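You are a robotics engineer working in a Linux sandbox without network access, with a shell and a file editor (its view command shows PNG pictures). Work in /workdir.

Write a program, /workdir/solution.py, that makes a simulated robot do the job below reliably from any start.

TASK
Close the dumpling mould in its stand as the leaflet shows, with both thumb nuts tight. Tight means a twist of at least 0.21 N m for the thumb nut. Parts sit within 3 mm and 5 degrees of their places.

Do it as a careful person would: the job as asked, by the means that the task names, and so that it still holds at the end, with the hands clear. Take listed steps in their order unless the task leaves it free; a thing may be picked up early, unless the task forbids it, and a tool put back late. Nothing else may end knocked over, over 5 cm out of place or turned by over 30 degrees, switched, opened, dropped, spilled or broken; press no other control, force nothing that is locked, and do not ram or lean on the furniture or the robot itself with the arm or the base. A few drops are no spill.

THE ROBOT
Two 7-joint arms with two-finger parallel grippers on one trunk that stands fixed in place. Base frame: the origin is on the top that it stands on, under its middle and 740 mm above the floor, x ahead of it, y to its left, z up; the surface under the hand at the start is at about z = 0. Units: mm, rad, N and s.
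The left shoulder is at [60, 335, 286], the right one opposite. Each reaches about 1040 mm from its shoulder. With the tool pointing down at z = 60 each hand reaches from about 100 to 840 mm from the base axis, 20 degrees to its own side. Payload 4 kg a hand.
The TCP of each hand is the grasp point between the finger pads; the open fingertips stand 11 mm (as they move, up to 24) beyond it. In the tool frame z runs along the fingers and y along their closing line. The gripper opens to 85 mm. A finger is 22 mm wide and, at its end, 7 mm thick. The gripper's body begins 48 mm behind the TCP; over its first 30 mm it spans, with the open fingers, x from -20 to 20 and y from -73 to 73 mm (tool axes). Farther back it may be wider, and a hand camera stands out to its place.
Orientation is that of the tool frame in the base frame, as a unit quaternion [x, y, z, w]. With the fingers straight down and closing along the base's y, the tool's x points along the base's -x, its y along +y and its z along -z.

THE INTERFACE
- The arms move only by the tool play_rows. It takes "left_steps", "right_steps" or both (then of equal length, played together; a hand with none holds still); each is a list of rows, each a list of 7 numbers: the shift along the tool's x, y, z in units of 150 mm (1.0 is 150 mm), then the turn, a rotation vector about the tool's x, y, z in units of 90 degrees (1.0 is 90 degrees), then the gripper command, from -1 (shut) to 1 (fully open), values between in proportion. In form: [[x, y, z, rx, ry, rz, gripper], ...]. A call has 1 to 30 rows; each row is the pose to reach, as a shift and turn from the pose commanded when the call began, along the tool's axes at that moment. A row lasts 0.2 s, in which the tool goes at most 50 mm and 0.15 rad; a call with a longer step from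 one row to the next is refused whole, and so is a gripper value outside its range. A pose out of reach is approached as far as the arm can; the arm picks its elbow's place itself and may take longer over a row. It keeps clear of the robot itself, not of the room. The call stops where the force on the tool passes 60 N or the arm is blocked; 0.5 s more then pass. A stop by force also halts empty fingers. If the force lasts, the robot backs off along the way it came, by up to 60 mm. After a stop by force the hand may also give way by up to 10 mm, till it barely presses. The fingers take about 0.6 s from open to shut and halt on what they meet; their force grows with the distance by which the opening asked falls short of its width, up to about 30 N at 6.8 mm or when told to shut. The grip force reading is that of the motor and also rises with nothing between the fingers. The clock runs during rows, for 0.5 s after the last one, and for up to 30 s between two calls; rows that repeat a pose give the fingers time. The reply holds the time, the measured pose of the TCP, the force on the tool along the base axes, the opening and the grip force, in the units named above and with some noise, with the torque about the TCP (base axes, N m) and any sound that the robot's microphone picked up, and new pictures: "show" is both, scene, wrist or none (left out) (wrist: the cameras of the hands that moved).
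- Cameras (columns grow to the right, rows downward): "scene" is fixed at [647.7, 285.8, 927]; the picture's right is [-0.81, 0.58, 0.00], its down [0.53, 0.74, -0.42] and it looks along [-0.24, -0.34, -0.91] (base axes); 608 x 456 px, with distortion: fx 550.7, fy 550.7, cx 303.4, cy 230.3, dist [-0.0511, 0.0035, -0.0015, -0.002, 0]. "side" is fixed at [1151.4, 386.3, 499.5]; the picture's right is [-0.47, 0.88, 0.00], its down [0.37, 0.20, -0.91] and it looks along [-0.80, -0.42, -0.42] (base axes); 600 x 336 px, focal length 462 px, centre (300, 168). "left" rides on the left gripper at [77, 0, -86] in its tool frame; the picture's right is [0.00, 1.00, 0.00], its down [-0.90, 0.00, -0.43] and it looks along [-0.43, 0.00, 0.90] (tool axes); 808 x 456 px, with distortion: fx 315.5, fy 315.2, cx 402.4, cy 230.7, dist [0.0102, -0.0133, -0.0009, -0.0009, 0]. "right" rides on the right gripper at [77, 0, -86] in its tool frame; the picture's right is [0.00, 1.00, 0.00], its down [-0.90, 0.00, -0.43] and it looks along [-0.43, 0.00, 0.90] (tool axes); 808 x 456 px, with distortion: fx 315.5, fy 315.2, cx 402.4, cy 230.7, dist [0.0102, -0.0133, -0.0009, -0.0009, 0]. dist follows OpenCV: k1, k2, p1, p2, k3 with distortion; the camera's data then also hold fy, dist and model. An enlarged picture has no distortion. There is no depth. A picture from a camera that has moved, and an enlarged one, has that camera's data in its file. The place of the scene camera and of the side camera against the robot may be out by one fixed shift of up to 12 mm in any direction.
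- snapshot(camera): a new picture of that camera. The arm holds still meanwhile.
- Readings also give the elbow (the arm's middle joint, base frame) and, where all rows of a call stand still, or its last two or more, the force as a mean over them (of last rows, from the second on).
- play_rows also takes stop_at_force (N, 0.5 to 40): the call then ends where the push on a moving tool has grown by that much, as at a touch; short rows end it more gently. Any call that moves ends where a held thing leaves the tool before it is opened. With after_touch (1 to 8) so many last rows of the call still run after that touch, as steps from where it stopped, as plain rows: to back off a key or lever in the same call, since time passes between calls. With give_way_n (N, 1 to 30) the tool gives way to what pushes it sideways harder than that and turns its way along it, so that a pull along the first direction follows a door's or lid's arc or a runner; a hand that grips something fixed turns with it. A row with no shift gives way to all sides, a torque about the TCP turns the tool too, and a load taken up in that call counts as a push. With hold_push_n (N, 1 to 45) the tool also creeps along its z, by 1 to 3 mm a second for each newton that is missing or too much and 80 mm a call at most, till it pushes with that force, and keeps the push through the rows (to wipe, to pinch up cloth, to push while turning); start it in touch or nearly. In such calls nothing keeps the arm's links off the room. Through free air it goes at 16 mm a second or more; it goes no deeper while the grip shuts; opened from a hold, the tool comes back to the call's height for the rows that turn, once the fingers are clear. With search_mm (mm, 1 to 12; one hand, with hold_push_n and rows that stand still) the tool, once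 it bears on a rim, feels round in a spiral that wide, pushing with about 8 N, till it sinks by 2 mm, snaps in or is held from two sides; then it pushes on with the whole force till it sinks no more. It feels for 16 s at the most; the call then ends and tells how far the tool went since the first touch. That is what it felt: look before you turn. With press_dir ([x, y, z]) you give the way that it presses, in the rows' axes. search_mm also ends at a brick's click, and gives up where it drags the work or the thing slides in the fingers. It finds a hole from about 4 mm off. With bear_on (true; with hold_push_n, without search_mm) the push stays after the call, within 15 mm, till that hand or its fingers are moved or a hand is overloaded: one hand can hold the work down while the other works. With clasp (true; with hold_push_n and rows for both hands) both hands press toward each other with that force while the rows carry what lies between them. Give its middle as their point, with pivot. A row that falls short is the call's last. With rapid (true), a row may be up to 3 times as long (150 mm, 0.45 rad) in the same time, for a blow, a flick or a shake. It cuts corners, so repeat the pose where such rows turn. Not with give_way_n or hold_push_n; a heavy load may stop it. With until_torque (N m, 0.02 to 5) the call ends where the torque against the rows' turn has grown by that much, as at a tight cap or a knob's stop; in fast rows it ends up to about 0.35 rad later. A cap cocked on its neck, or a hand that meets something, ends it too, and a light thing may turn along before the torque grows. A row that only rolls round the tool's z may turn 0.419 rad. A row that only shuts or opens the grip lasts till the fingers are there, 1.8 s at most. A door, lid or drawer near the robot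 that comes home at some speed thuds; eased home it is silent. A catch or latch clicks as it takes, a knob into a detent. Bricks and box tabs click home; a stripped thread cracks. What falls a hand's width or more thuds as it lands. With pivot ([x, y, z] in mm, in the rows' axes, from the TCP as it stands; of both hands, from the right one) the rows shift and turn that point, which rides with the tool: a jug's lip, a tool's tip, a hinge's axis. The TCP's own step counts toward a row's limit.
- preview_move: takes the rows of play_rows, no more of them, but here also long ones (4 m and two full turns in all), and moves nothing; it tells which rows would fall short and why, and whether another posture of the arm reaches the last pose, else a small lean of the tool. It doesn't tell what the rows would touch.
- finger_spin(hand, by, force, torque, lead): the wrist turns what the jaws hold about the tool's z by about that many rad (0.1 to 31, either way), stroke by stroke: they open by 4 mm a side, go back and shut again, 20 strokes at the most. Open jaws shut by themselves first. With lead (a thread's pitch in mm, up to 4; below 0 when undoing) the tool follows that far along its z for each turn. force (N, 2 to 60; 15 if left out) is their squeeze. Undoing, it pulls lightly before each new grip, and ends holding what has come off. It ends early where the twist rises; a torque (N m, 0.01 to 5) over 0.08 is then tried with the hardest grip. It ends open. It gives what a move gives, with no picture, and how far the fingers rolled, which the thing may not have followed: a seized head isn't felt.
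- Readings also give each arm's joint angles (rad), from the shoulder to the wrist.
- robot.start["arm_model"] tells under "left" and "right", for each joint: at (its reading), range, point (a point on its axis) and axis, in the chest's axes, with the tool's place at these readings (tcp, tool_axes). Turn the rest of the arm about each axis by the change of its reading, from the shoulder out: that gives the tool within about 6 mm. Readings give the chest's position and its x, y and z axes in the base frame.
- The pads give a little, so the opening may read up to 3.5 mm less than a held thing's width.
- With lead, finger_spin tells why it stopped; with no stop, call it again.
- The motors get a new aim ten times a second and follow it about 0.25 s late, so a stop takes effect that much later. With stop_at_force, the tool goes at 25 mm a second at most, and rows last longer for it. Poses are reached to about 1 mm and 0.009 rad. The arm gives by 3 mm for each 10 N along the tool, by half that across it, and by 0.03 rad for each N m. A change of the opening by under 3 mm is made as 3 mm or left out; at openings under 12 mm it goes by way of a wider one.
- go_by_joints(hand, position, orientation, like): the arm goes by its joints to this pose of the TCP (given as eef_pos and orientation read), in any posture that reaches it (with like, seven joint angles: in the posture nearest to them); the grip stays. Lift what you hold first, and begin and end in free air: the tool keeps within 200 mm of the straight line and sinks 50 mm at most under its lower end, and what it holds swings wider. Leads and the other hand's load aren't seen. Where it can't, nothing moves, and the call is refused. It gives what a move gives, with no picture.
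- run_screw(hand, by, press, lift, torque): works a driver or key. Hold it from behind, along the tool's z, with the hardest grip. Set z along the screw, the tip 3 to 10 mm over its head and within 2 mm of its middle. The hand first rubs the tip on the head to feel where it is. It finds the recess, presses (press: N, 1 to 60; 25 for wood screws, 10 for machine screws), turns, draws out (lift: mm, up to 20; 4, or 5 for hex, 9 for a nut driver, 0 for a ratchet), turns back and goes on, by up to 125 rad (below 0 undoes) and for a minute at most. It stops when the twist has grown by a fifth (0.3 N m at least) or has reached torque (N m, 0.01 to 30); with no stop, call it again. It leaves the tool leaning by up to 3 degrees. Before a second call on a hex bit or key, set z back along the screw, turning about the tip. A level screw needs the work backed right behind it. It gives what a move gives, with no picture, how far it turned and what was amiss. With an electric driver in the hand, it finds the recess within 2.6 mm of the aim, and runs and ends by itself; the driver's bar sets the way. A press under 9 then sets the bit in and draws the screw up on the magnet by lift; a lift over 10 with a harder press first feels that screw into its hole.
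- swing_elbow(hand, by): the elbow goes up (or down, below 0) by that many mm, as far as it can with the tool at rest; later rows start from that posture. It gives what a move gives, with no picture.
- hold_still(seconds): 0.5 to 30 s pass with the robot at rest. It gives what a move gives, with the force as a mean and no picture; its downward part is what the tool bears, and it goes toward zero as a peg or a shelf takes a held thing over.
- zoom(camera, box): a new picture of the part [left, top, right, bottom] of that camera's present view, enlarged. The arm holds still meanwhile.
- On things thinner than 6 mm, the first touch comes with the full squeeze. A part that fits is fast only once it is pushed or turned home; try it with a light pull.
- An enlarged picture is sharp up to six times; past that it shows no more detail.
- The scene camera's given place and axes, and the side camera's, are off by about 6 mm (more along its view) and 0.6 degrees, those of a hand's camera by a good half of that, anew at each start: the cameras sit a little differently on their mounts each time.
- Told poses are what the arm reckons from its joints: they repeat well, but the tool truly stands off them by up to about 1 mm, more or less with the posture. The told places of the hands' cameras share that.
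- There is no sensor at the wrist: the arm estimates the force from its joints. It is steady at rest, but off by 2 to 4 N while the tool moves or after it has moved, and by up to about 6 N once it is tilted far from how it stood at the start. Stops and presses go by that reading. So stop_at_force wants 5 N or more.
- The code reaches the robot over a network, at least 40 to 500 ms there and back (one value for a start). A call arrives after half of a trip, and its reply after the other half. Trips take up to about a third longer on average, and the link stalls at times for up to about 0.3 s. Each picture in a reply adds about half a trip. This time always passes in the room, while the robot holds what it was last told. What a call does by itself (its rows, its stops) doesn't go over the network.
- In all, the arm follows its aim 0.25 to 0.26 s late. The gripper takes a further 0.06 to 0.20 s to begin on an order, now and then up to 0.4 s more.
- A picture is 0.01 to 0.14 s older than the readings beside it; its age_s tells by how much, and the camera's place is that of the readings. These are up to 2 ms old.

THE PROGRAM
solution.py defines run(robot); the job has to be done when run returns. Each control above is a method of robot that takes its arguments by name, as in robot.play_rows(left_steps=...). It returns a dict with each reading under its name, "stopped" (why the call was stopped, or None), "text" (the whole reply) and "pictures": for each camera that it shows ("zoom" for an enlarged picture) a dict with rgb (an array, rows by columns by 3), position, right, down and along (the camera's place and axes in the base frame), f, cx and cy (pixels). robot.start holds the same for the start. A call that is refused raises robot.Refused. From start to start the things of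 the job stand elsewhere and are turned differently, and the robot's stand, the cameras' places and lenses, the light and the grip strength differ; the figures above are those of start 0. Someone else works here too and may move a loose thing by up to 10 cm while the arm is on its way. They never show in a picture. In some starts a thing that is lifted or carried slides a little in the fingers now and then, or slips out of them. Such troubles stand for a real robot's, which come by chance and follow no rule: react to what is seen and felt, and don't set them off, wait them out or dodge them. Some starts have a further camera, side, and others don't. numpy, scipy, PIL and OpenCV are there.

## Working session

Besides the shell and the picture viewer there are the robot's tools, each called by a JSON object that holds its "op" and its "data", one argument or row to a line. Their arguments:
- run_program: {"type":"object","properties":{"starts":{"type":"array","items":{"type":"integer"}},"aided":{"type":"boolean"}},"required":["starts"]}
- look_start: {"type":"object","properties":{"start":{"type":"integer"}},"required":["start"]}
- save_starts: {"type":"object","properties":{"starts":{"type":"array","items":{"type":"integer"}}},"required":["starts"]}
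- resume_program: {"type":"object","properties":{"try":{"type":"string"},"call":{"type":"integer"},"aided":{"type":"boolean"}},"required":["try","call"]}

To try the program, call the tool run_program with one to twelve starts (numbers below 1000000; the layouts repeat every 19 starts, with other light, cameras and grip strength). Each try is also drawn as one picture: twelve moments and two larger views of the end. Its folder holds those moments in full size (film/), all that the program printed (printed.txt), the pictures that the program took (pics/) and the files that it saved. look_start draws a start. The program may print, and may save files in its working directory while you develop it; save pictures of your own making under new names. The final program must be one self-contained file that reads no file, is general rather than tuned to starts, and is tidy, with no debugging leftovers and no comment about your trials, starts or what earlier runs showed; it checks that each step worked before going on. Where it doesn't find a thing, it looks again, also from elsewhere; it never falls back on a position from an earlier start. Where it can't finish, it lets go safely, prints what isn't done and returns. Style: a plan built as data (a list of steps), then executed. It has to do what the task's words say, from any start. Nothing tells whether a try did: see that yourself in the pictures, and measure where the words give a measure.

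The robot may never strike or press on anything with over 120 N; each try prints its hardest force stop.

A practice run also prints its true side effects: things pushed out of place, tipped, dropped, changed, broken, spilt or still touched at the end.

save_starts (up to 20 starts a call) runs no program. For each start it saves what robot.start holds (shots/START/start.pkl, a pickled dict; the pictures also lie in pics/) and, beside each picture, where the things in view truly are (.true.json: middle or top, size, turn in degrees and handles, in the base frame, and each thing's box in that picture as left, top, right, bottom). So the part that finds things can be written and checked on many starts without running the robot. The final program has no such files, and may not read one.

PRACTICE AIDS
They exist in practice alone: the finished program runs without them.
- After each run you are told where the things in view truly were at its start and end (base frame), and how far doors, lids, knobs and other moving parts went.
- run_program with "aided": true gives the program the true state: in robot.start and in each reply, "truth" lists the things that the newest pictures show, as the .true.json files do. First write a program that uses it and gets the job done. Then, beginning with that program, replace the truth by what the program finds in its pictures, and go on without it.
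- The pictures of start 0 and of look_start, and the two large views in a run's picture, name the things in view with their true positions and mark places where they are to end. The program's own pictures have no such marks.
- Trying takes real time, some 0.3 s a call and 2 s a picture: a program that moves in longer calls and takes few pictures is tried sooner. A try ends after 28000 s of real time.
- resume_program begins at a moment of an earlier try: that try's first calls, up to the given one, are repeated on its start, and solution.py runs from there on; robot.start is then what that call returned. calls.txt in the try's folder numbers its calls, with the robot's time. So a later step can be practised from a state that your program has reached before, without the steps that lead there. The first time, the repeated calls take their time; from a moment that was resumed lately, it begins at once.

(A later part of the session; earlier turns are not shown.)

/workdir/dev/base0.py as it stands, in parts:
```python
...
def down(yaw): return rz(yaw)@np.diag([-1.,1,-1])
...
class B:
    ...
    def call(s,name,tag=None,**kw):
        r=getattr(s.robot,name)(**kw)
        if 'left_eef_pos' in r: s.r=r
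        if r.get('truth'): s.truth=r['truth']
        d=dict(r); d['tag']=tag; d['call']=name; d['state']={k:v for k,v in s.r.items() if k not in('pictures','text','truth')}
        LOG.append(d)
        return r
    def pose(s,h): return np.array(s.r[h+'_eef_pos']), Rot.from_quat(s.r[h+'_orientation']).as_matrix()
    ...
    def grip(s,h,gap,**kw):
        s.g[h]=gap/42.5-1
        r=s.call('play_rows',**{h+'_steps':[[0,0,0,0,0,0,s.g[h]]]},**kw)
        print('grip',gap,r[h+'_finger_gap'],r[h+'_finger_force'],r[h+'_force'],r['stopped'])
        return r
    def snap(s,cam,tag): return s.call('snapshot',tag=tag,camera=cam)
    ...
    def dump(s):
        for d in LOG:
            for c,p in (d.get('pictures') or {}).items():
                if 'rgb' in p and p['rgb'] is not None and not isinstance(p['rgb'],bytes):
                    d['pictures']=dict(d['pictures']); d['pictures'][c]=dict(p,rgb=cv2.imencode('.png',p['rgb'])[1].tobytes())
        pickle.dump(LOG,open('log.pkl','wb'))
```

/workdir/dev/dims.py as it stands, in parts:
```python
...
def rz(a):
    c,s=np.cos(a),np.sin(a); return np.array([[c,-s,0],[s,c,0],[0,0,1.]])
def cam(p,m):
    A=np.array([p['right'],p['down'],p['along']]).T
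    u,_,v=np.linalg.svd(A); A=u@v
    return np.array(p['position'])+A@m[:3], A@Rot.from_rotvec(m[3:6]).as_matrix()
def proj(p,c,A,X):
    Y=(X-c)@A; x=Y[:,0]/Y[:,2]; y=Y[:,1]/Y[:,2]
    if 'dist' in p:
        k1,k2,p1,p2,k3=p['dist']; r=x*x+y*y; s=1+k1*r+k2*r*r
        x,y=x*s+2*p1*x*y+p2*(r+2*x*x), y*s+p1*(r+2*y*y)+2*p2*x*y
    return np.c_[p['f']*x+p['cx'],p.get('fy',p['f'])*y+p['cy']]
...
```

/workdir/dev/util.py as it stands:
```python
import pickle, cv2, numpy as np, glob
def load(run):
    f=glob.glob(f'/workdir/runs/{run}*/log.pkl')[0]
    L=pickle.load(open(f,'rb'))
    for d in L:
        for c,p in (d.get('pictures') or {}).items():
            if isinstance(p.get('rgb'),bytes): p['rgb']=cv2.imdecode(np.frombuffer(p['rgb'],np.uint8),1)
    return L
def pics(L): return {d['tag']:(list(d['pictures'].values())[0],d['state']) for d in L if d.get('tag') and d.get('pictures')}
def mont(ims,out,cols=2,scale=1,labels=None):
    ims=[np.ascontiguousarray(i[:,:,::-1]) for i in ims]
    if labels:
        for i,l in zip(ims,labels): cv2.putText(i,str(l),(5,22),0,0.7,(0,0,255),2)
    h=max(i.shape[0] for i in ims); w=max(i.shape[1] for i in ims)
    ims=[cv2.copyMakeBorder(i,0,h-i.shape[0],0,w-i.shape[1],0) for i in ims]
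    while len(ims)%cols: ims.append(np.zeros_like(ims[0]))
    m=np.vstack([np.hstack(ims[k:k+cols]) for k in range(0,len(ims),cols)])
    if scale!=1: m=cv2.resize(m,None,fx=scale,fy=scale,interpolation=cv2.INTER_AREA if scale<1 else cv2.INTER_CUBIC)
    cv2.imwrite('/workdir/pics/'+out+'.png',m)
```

```bash
cd /workdir/dev; cat > base1.py <<'EOF'
np.set_printoptions(suppress=True,linewidth=200)
class C(B):
    def __init__(s,robot):
        B.__init__(s,robot); s.cmd={h:s.pose(h) for h in('left','right')}
    def go(s,h,p,R=None,gap=None,step=40,gain=.35,quiet=True,**kw):
        p0,R0=s.cmd[h]; p=np.array(p,float)
        if R is None: R=R0
        if gap is not None: s.g[h]=gap/42.5-1
        d=R0.T@(p-p0); w=Rot.from_matrix(R0.T@R).as_rotvec()
        n=int(min(29,max(1,math.ceil(np.linalg.norm(d)/step),math.ceil(np.linalg.norm(w)/0.14))))
        rows=[[float(x) for x in list(d*k/n/150)+list(w*k/n/(np.pi/2))+[s.g[h]]] for k in list(range(1,n+1))+[n]]
        r=s.call('play_rows',**{h+'_steps':rows},**kw)
        pm,Rm=s.pose(h)
        if not quiet or r['stopped']: print('  go',np.round(p,1),'err',np.round(pm-p,1),'F',r[h+'_force'],'T',r[h+'_ft_torque'],'gap',r[h+'_finger_gap'],'q7',r[h+'_joint angles'][6],r['stopped'] and r['stopped'][:60])
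        if r['stopped']:
            u=(p-p0)/np.linalg.norm(p-p0); s.cmd[h]=(p0+u*(u@(pm-p0)),R)
        elif gain and np.linalg.norm(pm-p)>4: s.cmd[h]=(pm,Rm)
        else: s.cmd[h]=(p+gain*(pm-p),Rot.from_rotvec(gain*Rot.from_matrix(Rm@R.T).as_rotvec()).as_matrix()@R)
        return r
EOF
cat > exp5.py <<'EOF'
def run(robot):
    b=C(robot); h='left'
    def view(tag):
        b.snap(h,tag); b.call('zoom',tag=tag+'z',camera=h,box=[230,150,570,400])
    def pick(c,z,yaw,gap,tag):
        p,R=b.pose(h); b.go(h,np.r_[p[:2],160]); b.go(h,np.r_[c,160],down(yaw),gap=gap)
        for dz in (60,30,15,5,0): b.go(h,np.r_[c,z+dz],down(yaw))
        b.grip(h,0); b.go(h,np.r_[c,160])
    try:
        b.go('right',[300,-450,380],down(-.5))
        S=np.array([426.16,43.88]); sy=np.radians(101.6); ex=np.array([np.cos(sy),np.sin(sy)]); ey=np.array([-ex[1],ex[0]])
        at=lambda x,y,z: np.r_[S+x*ex+y*ey,z]
        def probe(x,y,z,R,depth=4):
            b.go(h,at(x,y,z+5),R); b.go(h,at(x,y,z+1.5),R); pm=b.pose(h)[0]
            b.go(h,at(x,y,z-depth),R,step=1.5,gain=0); p=b.pose(h)[0]
            print('probe',x,y,'above',np.round([(pm[:2]-S)@ex,(pm[:2]-S)@ey],1),'end',np.round([(p[:2]-S)@ex,(p[:2]-S)@ey,p[2]-z],1),'F',b.r[h+'_force'])
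            b.go(h,at(x,y,z+5),R,step=5)
        pick(np.array([407.9,225.3]),40,np.radians(-173.1+180),70,'pink')
        R=down(sy+np.pi-2*np.pi)
        b.go(h,at(-11,0,160),down(0)); b.go(h,at(-11,0,160),R); b.go(h,at(-11,0,90),R)
        print('pink')
        for y in (0,.7,1.4,2.1,2.8,-.7,-1.4,-2.1,-2.8): probe(-11,y,65.2,R)
        b.go(h,at(-11,0,68),R); b.go(h,at(-11,0,55.5),R,step=2,gain=0,quiet=False)
        for x in (-13,-14,-15,-13.5): b.go(h,at(x,0,55.5),R,gain=0,quiet=False)
        b.go(h,at(-13.5,0,53),R,gain=0,quiet=False)
        b.grip(h,66); b.go(h,at(-13,0,130),R); view('pink_done')
        b.go(h,np.r_[S,160],down(0.5))
        pick(np.array([406.64,-126.13]),40,np.radians(-26.2+180),70,'blue')
        R=down(sy); b.go(h,at(14,0,160),R);b.go(h,at(14,0,120),R)
        print('blue')
        for y in (0,.7,1.4,2.1,-.7,-1.4,-2.1,0): probe(14.3,y,106,R,7)
        view('blue_hover')
        b.go(h,at(14.3,0,70),R,step=3,gain=0,quiet=False,stop_at_force=10)
        b.go(h,at(13,0,68),R,step=3,gain=0,quiet=False)
        b.go(h,at(13,0,61),R,step=1.5,gain=0,quiet=False)
        b.go(h,at(13,0,52.5),R,step=2,gain=0,quiet=False,stop_at_force=12)
        b.grip(h,66); b.go(h,at(0,0,130),R); view('blue_done')
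        pick(np.array([450.0,369.7]),31,np.radians(3.6+90),65,'plate')
        R=down(sy-np.pi/2); b.go(h,at(0,0,160),R); b.go(h,at(0,0,125),R)
        print('plate')
        for y in (0,1,2,3,-1,-2,-3): probe(0,y,113,R,5)
        b.go(h,at(0,0,116),R); b.go(h,at(0,0,95.5),R,step=2,gain=0,quiet=False,stop_at_force=12)
        b.grip(h,60); b.go(h,at(0,0,160)); view('plate_done')
        for s,c in ((-1,[227.5,68.2]),(1,[285,79])):
            pick(np.array(c),28,0.5,50,'nut')
            R=down(sy); b.go(h,at(52*s,0,160),R); b.go(h,at(52*s,0,120),R); view(f'nut_hover{s}')
            print('nut')
            for y in ((3,2,1,0) if s<0 else (0,)): probe(52*s,y,110,R,4)
            b.go(h,at(52*s,0,106),R,step=1,gain=0,quiet=False); view(f'nut_on{s}')
            for k in range(3):
                r=b.call('finger_spin',hand=h,by=31,force=15,torque=0.3,lead=1.25); print({k:v for k,v in r.items() if k not in('pictures','text','truth') and not k.startswith(('right','chest'))}); view(f'spin{s}{k}')
                print([(t['centre'],t['yaw']) for t in b.truth if 'nut' in t['name'] or 'stand' in t['name']])
                if r['stopped']: break
            b.cmd[h]=b.pose(h); b.g[h]=0
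    finally:
        b.dump()
EOF
cat base0.py base1.py exp5.py > ../solution.py
```

```text
(no output)
```

{"op": "run_program", "data": {
  "starts": [16],
  "aided": true
}}

```text
start 16: the program ran to its end; ended at 650 s after 229 calls; force stops 0; side effects: none; picture: runs/007_start16/film.png
truly, at the start (base frame, mm): mould stand middle [426.0, 44.0, 41.0], turned 102.0 degrees; pink mould half middle [406.0, 225.0, 26.0], turned -173.0 degrees; blue mould half middle [406.0, -126.0, 26.0], turned -26.0 degrees; funnel plate middle [449.0, 370.0, 16.0], turned 4.0 degrees; thumb nut middle [227.0, 68.0, 9.0], turned -22.0 degrees; thumb nut middle [285.0, 79.0, 9.0], turned 94.0 degrees; leaflet middle [663.0, 114.0, 133.0], turned -94.0 degrees
truly, at the end (base frame, mm): mould stand middle [426.0, 43.0, 41.0], turned 101.0 degrees; pink mould half middle [429.0, 31.0, 40.0], turned 101.0 degrees; blue mould half middle [424.0, 56.0, 40.0], turned -78.0 degrees; funnel plate middle [388.0, 323.0, 16.0], turned 6.0 degrees; thumb nut middle [437.0, -8.0, 81.0], turned 51.0 degrees; thumb nut middle [416.0, 94.0, 81.0], turned 168.0 degrees; leaflet middle [663.0, 114.0, 133.0], turned -94.0 degrees
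strokes': 6}
[([426.0, 42.0, 41.0], 102.0), ([437.0, -9.0, 82.0], 61.0), ([285.0, 79.0, 9.0], 94.0)]
{'stopped': 'the twist at the wrist rose to the torque asked for', 't': 437.9, 'left_eef_pos': [436.6, -9.1, 101.2], 'left_orientation': [0.74, -0.672, 0.006, -0.003], 'left_force': [1.9, -0.4, 1.1], 'left_mean force': [1.96, -0.44, 1.05], 'left_ft_torque': [0.03, 0.08, -0.12], 'left_finger_gap': 44.8, 'left_finger_force': 0.0, 'left_joint angles': [0.539, 0.705, -0.316, 1.59, 0.274, 0.878, 0.517], 'left_elbow': [296.0, 195.0, 606.9], 'fingers rolled': 6.283, 'strokes': 5}
[([426.0, 42.0, 41.0], 102.0), ([437.0, -9.0, 81.0], 52.0), ([285.0, 79.0, 9.0], 94.0)]
grip 0 30.0 42.0 [1.5, -0.8, 1.4] None
nut
probe 52 0 above [52.   0.1] end [51.   0.  -2.6] F [-1.1, -0.9, 1.7]
  go [415.7  94.8 106. ] err [ 0.1 -0.2  1.3] F [-0.1, -0.1, 3.6] T [0.29, 0.1, 0.06] gap 29.6 q7 0.548 None
{'stopped': None, 't': 525.3, 'left_eef_pos': [416.1, 93.6, 105.8], 'left_orientation': [0.561, 0.828, -0.003, -0.002], 'left_force': [1.0, 0.2, 1.8], 'left_mean force': [0.91, 0.27, 1.77], 'left_ft_torque': [-0.17, 0.02, -0.05], 'left_finger_gap': 44.8, 'left_finger_force': 0.0, 'left_joint angles': [-0.093, 0.864, -1.124, 1.833, 0.894, 1.063, 2.943], 'left_elbow': [374.1, 368.0, 564.0], 'fingers rolled': 15.533, 'strokes': 6}
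[([426.0, 42.0, 41.0], 101.0), ([437.0, -9.0, 81.0], 51.0), ([416.0, 93.0, 85.0], -2.0)]
{'stopped': None, 't': 585.6, 'left_eef_pos': [415.9, 93.1, 104.2], 'left_orientation': [0.562, 0.827, 0.003, 0.001], 'left_force': [-0.5, 0.4, 0.2], 'left_mean force': [-0.59, 0.49, 0.13], 'left_ft_torque': [-0.1, -0.05, -0.06], 'left_finger_gap': 44.8, 'left_finger_force': 0.1, 'left_joint angles': [-0.082, 0.86, -1.121, 1.841, 0.908, 1.058, 2.925], 'left_elbow': [374.2, 365.1, 564.0], 'fingers rolled': 12.566, 'strokes': 5}
[([426.0, 43.0, 41.0], 101.0), ([437.0, -8.0, 81.0], 51.0), ([416.0, 94.0, 82.0], -1.0)]
{'stopped': 'the twist at the wrist rose to the torque asked for', 't': 649.5, 'left_eef_pos': [415.7, 92.7, 102.5], 'left_orientation': [0.73, -0.684, -0.001, -0.006], 'left_force': [0.1, 0.2, -2.9], 'left_mean force': [0.12, 0.22, -2.89], 'left_ft_torque': [-0.03, -0.01, 0.03], 'left_finger_gap': 44.8, 'left_finger_force': 0.0, 'left_joint angles': [0.319, 0.585, -0.396, 1.855, 0.33, 0.766, 0.607], 'left_elbow': [280.1, 263.0, 637.9], 'fingers rolled': 9.634, 'strokes': 6}
[([426.0, 43.0, 41.0], 101.0), ([437.0, -8.0, 81.0], 51.0), ([416.0, 94.0, 81.0], 168.0)]
```

```bash
cd /workdir; cat runs/007*/printed.txt | cut -c1-900 | head -70
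```

```text
grip 0 52.1 41.2 [1.2, 0.3, 2.4] None
pink
probe -11 0 above [-11.3  -0.3] end [-10.7   0.2  -4.3] F [0.4, -0.2, -1.0]
probe -11 0.7 above [-11.3   0.6] end [-11.    0.8  -4.2] F [0.7, -0.3, 0.3]
probe -11 1.4 above [-11.    1.5] end [-10.3   1.8  -4. ] F [0.5, -1.2, -0.8]
probe -11 2.1 above [-10.6   2.6] end [-10.9   1.5  -4.3] F [0.6, 0.6, 0.1]
probe -11 2.8 above [-11.    2.8] end [-10.6   1.7  -3.6] F [4.3, 0.9, 0.2]
probe -11 -0.7 above [-11.   -0.8] end [-11.2  -0.2  -4. ] F [-1.9, 0.6, 0.9]
probe -11 -1.4 above [-11.3  -1.7] end [-11.7  -1.4   0.8] F [-0.3, 2.2, 11.1]
probe -11 -2.1 above [-10.8  -2.3] end [-11.   -2.7   0.8] F [0.9, 1.6, 8.4]
probe -11 -2.8 above [-11.4  -2.9] end [-11.5  -3.    0.6] F [0.9, 0.7, 6.9]
  go [428.4  33.1  55.5] err [-0.3  0.3  0. ] F [-0.8, 0.1, 0.0] T [0.11, -0.08, 0.09] gap 52.1 q7 2.953 None
  go [428.8  31.1  55.5] err [-0.1  0.3  0.1] F [-2.4, 0.6, 0.3] T [0.09, 0.02, -0.03] gap 52.1 q7 2.955 None
  go [429.   30.2  55.5] err [-0.2  0.2  0.4] F [-2.8, 1.0, -0.1] T [-0.12, 0.06, -0.02] gap 52.1 q7 2.957 None
  go [429.2  29.2  55.5] err [0.1 0.5 0.3] F [-3.7, 2.1, 0.7] T [-0.05, 0.1, -0.12] gap 52.1 q7 2.955 None
  go [428.9  30.7  55.5] err [ 0.1 -0.3  0.2] F [-2.1, -0.2, 0.2] T [-0.13, -0.07, -0.09] gap 52.1 q7 2.957 None
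  go [428.9  30.7  53. ] err [-0.4  0.8  1. ] F [-2.0, 0.6, 2.6] T [0.05, -0.06, 0.0] gap 52.1 q7 2.955 None
grip 66 66.1 0.1 [0.5, 1.3, 0.5] None
grip 0 52.1 41.7 [0.9, 0.4, 3.0] None
blue
probe 14.3 0 above [14.2 -0.6] end [14.3  0.1 -7.8] F [1.2, 0.4, -0.2]
probe 14.3 0.7 above [14.4  0.6] end [13.8  1.  -7.3] F [1.0, 0.4, -1.4]
probe 14.3 1.4 above [14.4  2.2] end [14.5  1.3 -7. ] F [0.6, 0.9, 0.2]
probe 14.3 2.1 above [13.7  2.6] end [14.   2.  -6.8] F [-0.3, 1.4, -0.5]
probe 14.3 -0.7 above [14.  -0.8] end [13.7 -1.2  0.1] F [-3.2, 4.4, 15.0]
probe 14.3 -1.4 above [14.6 -2.1] end [14.1 -1.7 -7.4] F [2.1, 1.2, 1.2]
probe 14.3 -2.1 above [14.6 -2.2] end [14.  -2.  -7.2] F [1.6, 0.8, 1.2]
probe 14.3 0 above [14.1  0.2] end [14.  -0.1 -7.7] F [1.2, 0.1, 0.1]
  go [423.3  57.9  70. ] err [ 0.  -0.1  0. ] F [1.6, -0.1, -0.4] T [-0.07, -0.01, -0.01] gap 52.1 q7 0.332 None
  go [423.5  56.6  68. ] err [-0.5 -0.2 -0.1] F [0.7, 0.3, -0.7] T [-0.01, -0.09, -0.1] gap 52.1 q7 0.328 None
  go [423.5  56.6  61. ] err [-0.1 -0.6  0.3] F [0.5, 0.7, -0.5] T [-0.1, 0.08, 0.03] gap 52.1 q7 0.323 None
  go [423.5  56.6  52.5] err [-0.  -0.5  2. ] F [-1.9, 1.4, 5.4] T [-0.23, -0.21, 0.18] gap 52.1 q7 0.318 None
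grip 66 66.5 0.1 [-0.5, 2.0, 1.5] None
grip 0 0.0 33.2 [0.4, 1.1, 0.9] None
plate
probe 0 0 above [ 0.5 -0.3] end [-0.2 -0.1 -5.1] F [0.1, 1.9, 0.8]
probe 0 1 above [-0.5  0.9] end [-0.   0.8 -5.3] F [1.0, 1.3, -0.3]
probe 0 2 above [-0.4  1.9] end [-0.4  2.  -5.1] F [1.0, 0.0, 0.1]
probe 0 3 above [0.4 2.6] end [ 0.2  2.8 -4.9] F [0.5, 1.6, 0.9]
probe 0 -1 above [ 0.4 -1.5] end [-0.1 -1.4 -5.1] F [-0.8, -0.6, 2.5]
probe 0 -2 above [-0.4 -2.1] end [-0.2 -2.5 -5.1] F [-0.2, 2.5, 2.0]
probe 0 -3 above [ 0.1 -3. ] end [-0.  -3.1 -4.1] F [0.6, 1.3, 0.8]
  go [426.2  43.9  95.5] err [ 0.4  0.  -0.3] F [-0.4, 1.8, 1.3] T [-0.38, -0.35, -0.03] gap 0.0 q7 1.677 None
grip 60 60.4 0.1 [-0.4, 1.8, 1.3] None
grip 0 29.6 41.8 [0.2, 0.6, 1.0] None
nut
probe -52 3 above [-52.6   3. ] end [-51.5   1.3  -3.3] F [5.3, 1.6, 1.7]
probe -52 2 above [-51.6   2.4] end [-51.6   2.7  -3.2] F [-0.7, 2.5, 2.5]
probe -52 1 above [-51.6   0.7] end [-53.    1.8  -3.3] F [0.8, -2.0, 0.9]
probe -52 0 above [-51.5  -0.7] end [-53.1   1.   -3.2] F [-0.7, -0.1, 2.7]
  go [436.6  -7.1 106. ] err [-0.  -0.8  0.6] F [0.9, -1.0, 1.5] T [-0.21, 0.0, -0.03] gap 29.6 q7 0.34 None
{'stopped': None, 't': 315.9, 'left_eef_pos': [436.6, -9.0, 103.9], 'left_orientation': [0.565, 0.825, 0.001, 0.005], 'left_force': [-0.1, 0.9, -0.4], 'left_mean force': [-0.11, 0.93, -0.42], 'left_ft_torque': [-0.05, -0.12, -0.11], 'left_finger_gap': 44.8, 'left_finger_force': 0.1, 'left_joint angles': [0.187, 0.93, -1.018, 1.569, 0.86, 1.131, 2.936], 'left_elbow': [390.0, 276.1, 541.0], 'fingers rolled': 15.533, 'strokes': 6}
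[([426.0, 42.0, 41.0], 102.0), ([437.0, -9.0, 85.0], -120.0), ([285.0, 79.0, 9.0], 94.0)]
{'stopped': None, 't': 389.2, 'left_eef_pos': [436.7, -9.4, 101.7], 'left_orientation': [0.566, 0.825, -0.001, 0.004], 'left_force': [0.3, 0.1, 0.6], 'left_mean force': [0.29, 0.08, 0.59], 'left_ft_torque': [-0.04, -0.04, -0.2], 'left_finger_gap': 44.8, 'left_finger_force': 0.0, 'left_joint angles': [0.185, 0.937, -1.019, 1.567, 0.864, 1.131, 2.937], 'left_elbow': [392.1, 277.1, 539.0], 'fingers rolled': 15.708, 'strokes': 6}
[([426.0, 42.0, 41.0], 102.0), ([437.0, -9.0, 82.0], 61.0), ([285.0, 79.0, 9.0], 94.0)]
{'stopped': 'the twist at the wrist rose to the torque asked for', 't': 437.9, 'left_eef_pos': [436.6, -9.1, 101.2], 'left_orientation': [0.74, -0.672, 0.006, -0.003], 'left_force': [1.9, -0.4, 1.1], 'left_mean force': [1.96, -0.44, 1.05], 'left_ft_torque': [0.03, 0.08, -0.12], 'left_finger_gap': 44.8, 'left_finger_force': 0.0, 'left_joint angles': [0.539, 0.705, -0.316, 1.59, 0.274, 0.878, 0.517], 'left_elbow': [296.0, 195.0, 606.9], 'fingers rolled': 6.283, 'strokes': 5}
[([426.0, 42.0, 41.0], 102.0), ([437.0, -9.0, 81.0], 52.0), ([285.0, 79.0, 9.0], 94.0)]
grip 0 30.0 42.0 [1.5, -0.8, 1.4] None
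nut
probe 52 0 above [52.   0.1] end [51.   0.  -2.6] F [-1.1, -0.9, 1.7]
  go [415.7  94.8 106. ] err [ 0.1 -0.2  1.3] F [-0.1, -0.1, 3.6] T [0.29, 0.1, 0.06] gap 29.6 q7 0.548 None
{'stopped': None, 't': 525.3, 'left_eef_pos': [416.1, 93.6, 105.8], 'left_orientation': [0.561, 0.828, -0.003, -0.002], 'left_force': [1.0, 0.2, 1.8], 'left_mean force': [0.91, 0.27, 1.77], 'left_ft_torque': [-0.17, 0.02, -0.05], 'left_finger_gap': 44.8, 'left_finger_force': 0.0, 'left_joint angles': [-0.093, 0.864, -1.124, 1.833, 0.894, 1.063, 2.943], 'left_elbow': [374.1, 368.0, 564.0], 'fingers rolled': 15.533, 'strokes': 6}
[([426.0, 42.0, 41.0], 101.0), ([437.0, -9.0, 81.0], 51.0), ([416.0, 93.0, 85.0], -2.0)]
{'stopped': None, 't': 585.6, 'left_eef_pos': [415.9, 93.1, 104.2], 'left_orientation': [0.562, 0.827, 0.003, 0.001], 'left_force': [-0.5, 0.4, 0.2], 'left_mean force': [-0.59, 0.49, 0.13], 'left_ft_torque': [-0.1, -0.05, -0.06], 'left_finger_gap': 44.8, 'left_finger_force': 0.1, 'left_joint angles': [-0.082, 0.86, -1.121, 1.841, 0.908, 1.058, 2.925], 'left_elbow': [374.2, 365.1, 564.0], 'fingers rolled': 12.566, 'strokes': 5}
[([426.0, 43.0, 41.0], 101.0), ([437.0, -8.0, 81.0], 51.0), ([416.0, 94.0, 82.0], -1.0)]
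{'stopped': 'the twist at the wrist rose to the torque asked for', 't': 649.5, 'left_eef_pos': [415.7, 92.7, 102.5], 'left_orientation': [0.73, -0.684, -0.001, -0.006], 'left_force': [0.1, 0.2, -2.9], 'left_mean force': [0.12, 0.22, -2.89], 'left_ft_torque': [-0.03, -0.01, 0.03], 'left_finger_gap': 44.8, 'left_finger_force': 0.0, 'left_joint angles': [0.319, 0.585, -0.396, 1.855, 0.33, 0.766, 0.607], 'left_elbow': [280.1, 263.0, 637.9], 'fingers rolled': 9.634, 'strokes': 6}
[([426.0, 43.0, 41.0], 101.0), ([437.0, -8.0, 81.0], 51.0), ([416.0, 94.0, 81.0], 168.0)]
```

```bash
cd /workdir/dev; cat > col.py <<'EOF'
import pickle, json, glob, numpy as np, cv2
from dims import cam, proj, rz
from util import mont
np.set_printoptions(suppress=True,precision=2,linewidth=200)
def things(s):
    seen={}
    for f in glob.glob(f'../shots/{s}/pics/*.true.json'):
        for t in json.load(open(f))['things']: seen[(t['name'],tuple(t['centre']))]=t
    return list(seen.values())
if __name__=='__main__':
  R={}; ims=[]
  for s in range(19):
    d=pickle.load(open(f'../shots/{s}/start.pkl','rb')); T=things(s)
    for cn,p in d['pictures'].items():
        c,A=cam(p,np.zeros(6)); im=p['rgb'].astype('f4')
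        def samp(t,pts):
            X=np.array(pts,float)@rz(np.radians(t['yaw'])).T+np.r_[t['centre'][:2],0]
            u=proj(p,c,A,X); 
            if u.min()<0 or u[:,0].max()>im.shape[1]-1 or u[:,1].max()>im.shape[0]-1: return None
            return np.median(im[u[:,1].round().astype(int),u[:,0].round().astype(int)],0)
        L=np.log(im+8); u=L[...,0]-L[...,1]; v=L[...,2]-L[...,1]
        m=(u>-.03)&(u<.35)&(v<-.12)&(v>-.7)
        tab=np.median(im[m],0); lt=np.log(tab+8)
        R.setdefault(('table',cn),[]).append([lt[0]-lt[1],lt[2]-lt[1],tab[1]])
        for t in T:
            n=t['name'][:4]
            pts={'moul':[(70,40,14),(-70,40,14),(70,-40,14),(-70,-40,14),(0,45,14)],'pink':[(0,0,30),(0,8,30),(0,-8,30)],'blue':[(0,0,30),(0,8,30),(0,-8,30)],'funn':[(36,10,6),(-36,10,6),(36,-10,6),(-36,-10,6),(-40,0,6)],'thum':[(8,0,15),(-8,0,15),(0,8,15),(0,-8,15),(6,6,15)],'leaf':[(x,-92,9) for x in(-150,-50,0,50,150)]}[n]
            r=samp(t,pts)
            if r is not None:
                l=np.log(r+8)-lt; R.setdefault((n,cn),[]).append([l[0]-l[1],l[2]-l[1],l[1]])
            if n=='leaf' and cn in('scene',) and s in (1,2,10,11,12,15):
                xs,ss=np.meshgrid(np.arange(-230,230),np.arange(320,-20,-1)); a=np.radians(62)
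                X=np.c_[xs.ravel(),-96.5+ss.ravel()*np.cos(a),ss.ravel()*np.sin(a)+2]@rz(np.radians(t['yaw'])).T+np.r_[t['centre'][:2],0]
                uu=proj(p,c,A,X).reshape(340,460,2).astype('f4'); ims.append(cv2.remap(p['rgb'],uu,None,cv2.INTER_LINEAR))
  for k,v in sorted(R.items()):
    v=np.array(v); print(k,len(v),*[np.percentile(v[:,i],[0,15,50,85,100]) for i in range(3)])
  mont(ims,'a',3)
EOF
python3 col.py
```

```text
('blue', 'left') 13 [-0.74 -0.58 -0.52 -0.46 -0.45] [0.75 0.77 0.81 0.87 0.88] [-1.12 -1.01 -0.67 -0.52 -0.39]
('blue', 'right') 15 [-0.77 -0.76 -0.65 -0.54 -0.5 ] [0.78 0.82 0.88 0.92 0.93] [-1.26 -1.06 -0.72 -0.55 -0.4 ]
('blue', 'scene') 19 [-0.62 -0.58 -0.48 -0.11 -0.  ] [0.17 0.22 0.8  0.84 0.91] [-1.12 -0.91 -0.66 -0.33  0.32]
('blue', 'side') 19 [-0.66 -0.62 -0.49 -0.36 -0.31] [0.65 0.73 0.75 0.84 0.99] [-1.51 -1.17 -0.99 -0.78 -0.7 ]
('funn', 'left') 16 [-0.1  -0.09 -0.06 -0.04 -0.03] [0.16 0.17 0.19 0.22 0.24] [-0.14 -0.07 -0.01  0.13  0.3 ]
('funn', 'right') 13 [-0.09 -0.08 -0.07 -0.05 -0.04] [0.15 0.19 0.2  0.22 0.25] [-0.36 -0.13  0.06  0.11  0.23]
('funn', 'scene') 19 [-0.11 -0.08 -0.07 -0.06 -0.05] [0.15 0.18 0.2  0.21 0.23] [-0.14 -0.05  0.02  0.11  0.38]
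('funn', 'side') 19 [-0.12 -0.11 -0.09 -0.06 -0.05] [0.16 0.18 0.22 0.23 0.25] [-0.2  -0.14  0.16  0.42  0.82]
('leaf', 'left') 14 [-0.07 -0.06 -0.05 -0.04 -0.04] [0.1  0.14 0.15 0.16 0.17] [-0.3  -0.1   0.04  0.08  0.14]
('leaf', 'right') 14 [-0.07 -0.05 -0.05 -0.04 -0.03] [0.09 0.14 0.15 0.16 0.17] [-0.14 -0.11  0.03  0.09  0.14]
('leaf', 'scene') 19 [-0.08 -0.07 -0.06  0.01  0.02] [-0.02  0.    0.14  0.16  0.17] [-0.7  -0.56 -0.04  0.11  0.22]
('leaf', 'side') 19 [-0.08 -0.06 -0.05 -0.01  0.  ] [-0.03  0.09  0.13  0.16  0.26] [-0.59 -0.46 -0.06  0.08  0.2 ]
('moul', 'left') 10 [-0.18 -0.17 -0.15 -0.12 -0.12] [0.24 0.25 0.26 0.27 0.29] [-0.88 -0.77 -0.66 -0.63 -0.6 ]
('moul', 'right') 10 [-0.21 -0.19 -0.15 -0.12 -0.12] [0.21 0.22 0.24 0.26 0.27] [-0.88 -0.77 -0.64 -0.6  -0.53]
('moul', 'scene') 19 [-0.2  -0.18 -0.15 -0.13 -0.09] [0.02 0.18 0.25 0.27 0.29] [-0.76 -0.71 -0.63 -0.57 -0.53]
('moul', 'side') 19 [-0.16 -0.15 -0.13 -0.07  0.21] [0.09 0.23 0.25 0.28 0.53] [-1.14 -0.73 -0.57 -0.39 -0.12]
('pink', 'left') 12 [0.71 0.79 0.84 0.91 1.11] [0.51 0.59 0.7  0.77 0.83] [-1.39 -1.22 -0.94 -0.63 -0.55]
('pink', 'right') 12 [-0.08  0.34  0.81  0.85  0.86] [0.16 0.42 0.73 0.76 0.79] [-0.93 -0.73 -0.59 -0.44 -0.25]
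('pink', 'scene') 19 [0.07 0.71 0.81 0.86 0.98] [0.03 0.56 0.66 0.74 0.85] [-1.27 -1.1  -0.75 -0.59 -0.48]
('pink', 'side') 19 [0.6  0.76 0.84 0.86 0.87] [0.45 0.58 0.64 0.69 0.75] [-1.09 -1.   -0.88 -0.73 -0.57]
('table', 'left') 19 [0.05 0.06 0.09 0.11 0.14] [-0.27 -0.24 -0.22 -0.19 -0.18] [100.  127.  137.  150.8 171. ]
('table', 'right') 19 [0.05 0.06 0.09 0.11 0.17] [-0.27 -0.24 -0.22 -0.2  -0.17] [107.  122.7 142.  153.3 154. ]
('table', 'scene') 19 [0.03 0.06 0.09 0.12 0.16] [-0.26 -0.24 -0.22 -0.2  -0.16] [ 88. 116. 126. 142. 153.]
('table', 'side') 19 [0.02 0.06 0.11 0.12 0.16] [-0.24 -0.24 -0.21 -0.19 -0.14] [102.  112.  129.  146.9 155. ]
('thum', 'left') 26 [0.09 0.11 0.15 0.18 0.21] [-0.91 -0.79 -0.72 -0.61 -0.42] [-0.74 -0.41 -0.21  0.06  0.29]
('thum', 'right') 27 [0.1  0.15 0.2  0.21 0.22] [-0.97 -0.89 -0.82 -0.72 -0.09] [-0.62 -0.56 -0.47 -0.32  0.02]
('thum', 'scene') 38 [-0.02  0.01  0.08  0.16  0.2 ] [-0.84 -0.66 -0.36  0.01  0.04] [-0.78 -0.45 -0.33 -0.04  0.09]
('thum', 'side') 38 [-0.02 -0.    0.07  0.22  0.55] [-1.23 -0.86 -0.3   0.01  0.04] [-1.42 -0.78 -0.19  0.04  0.22]
```

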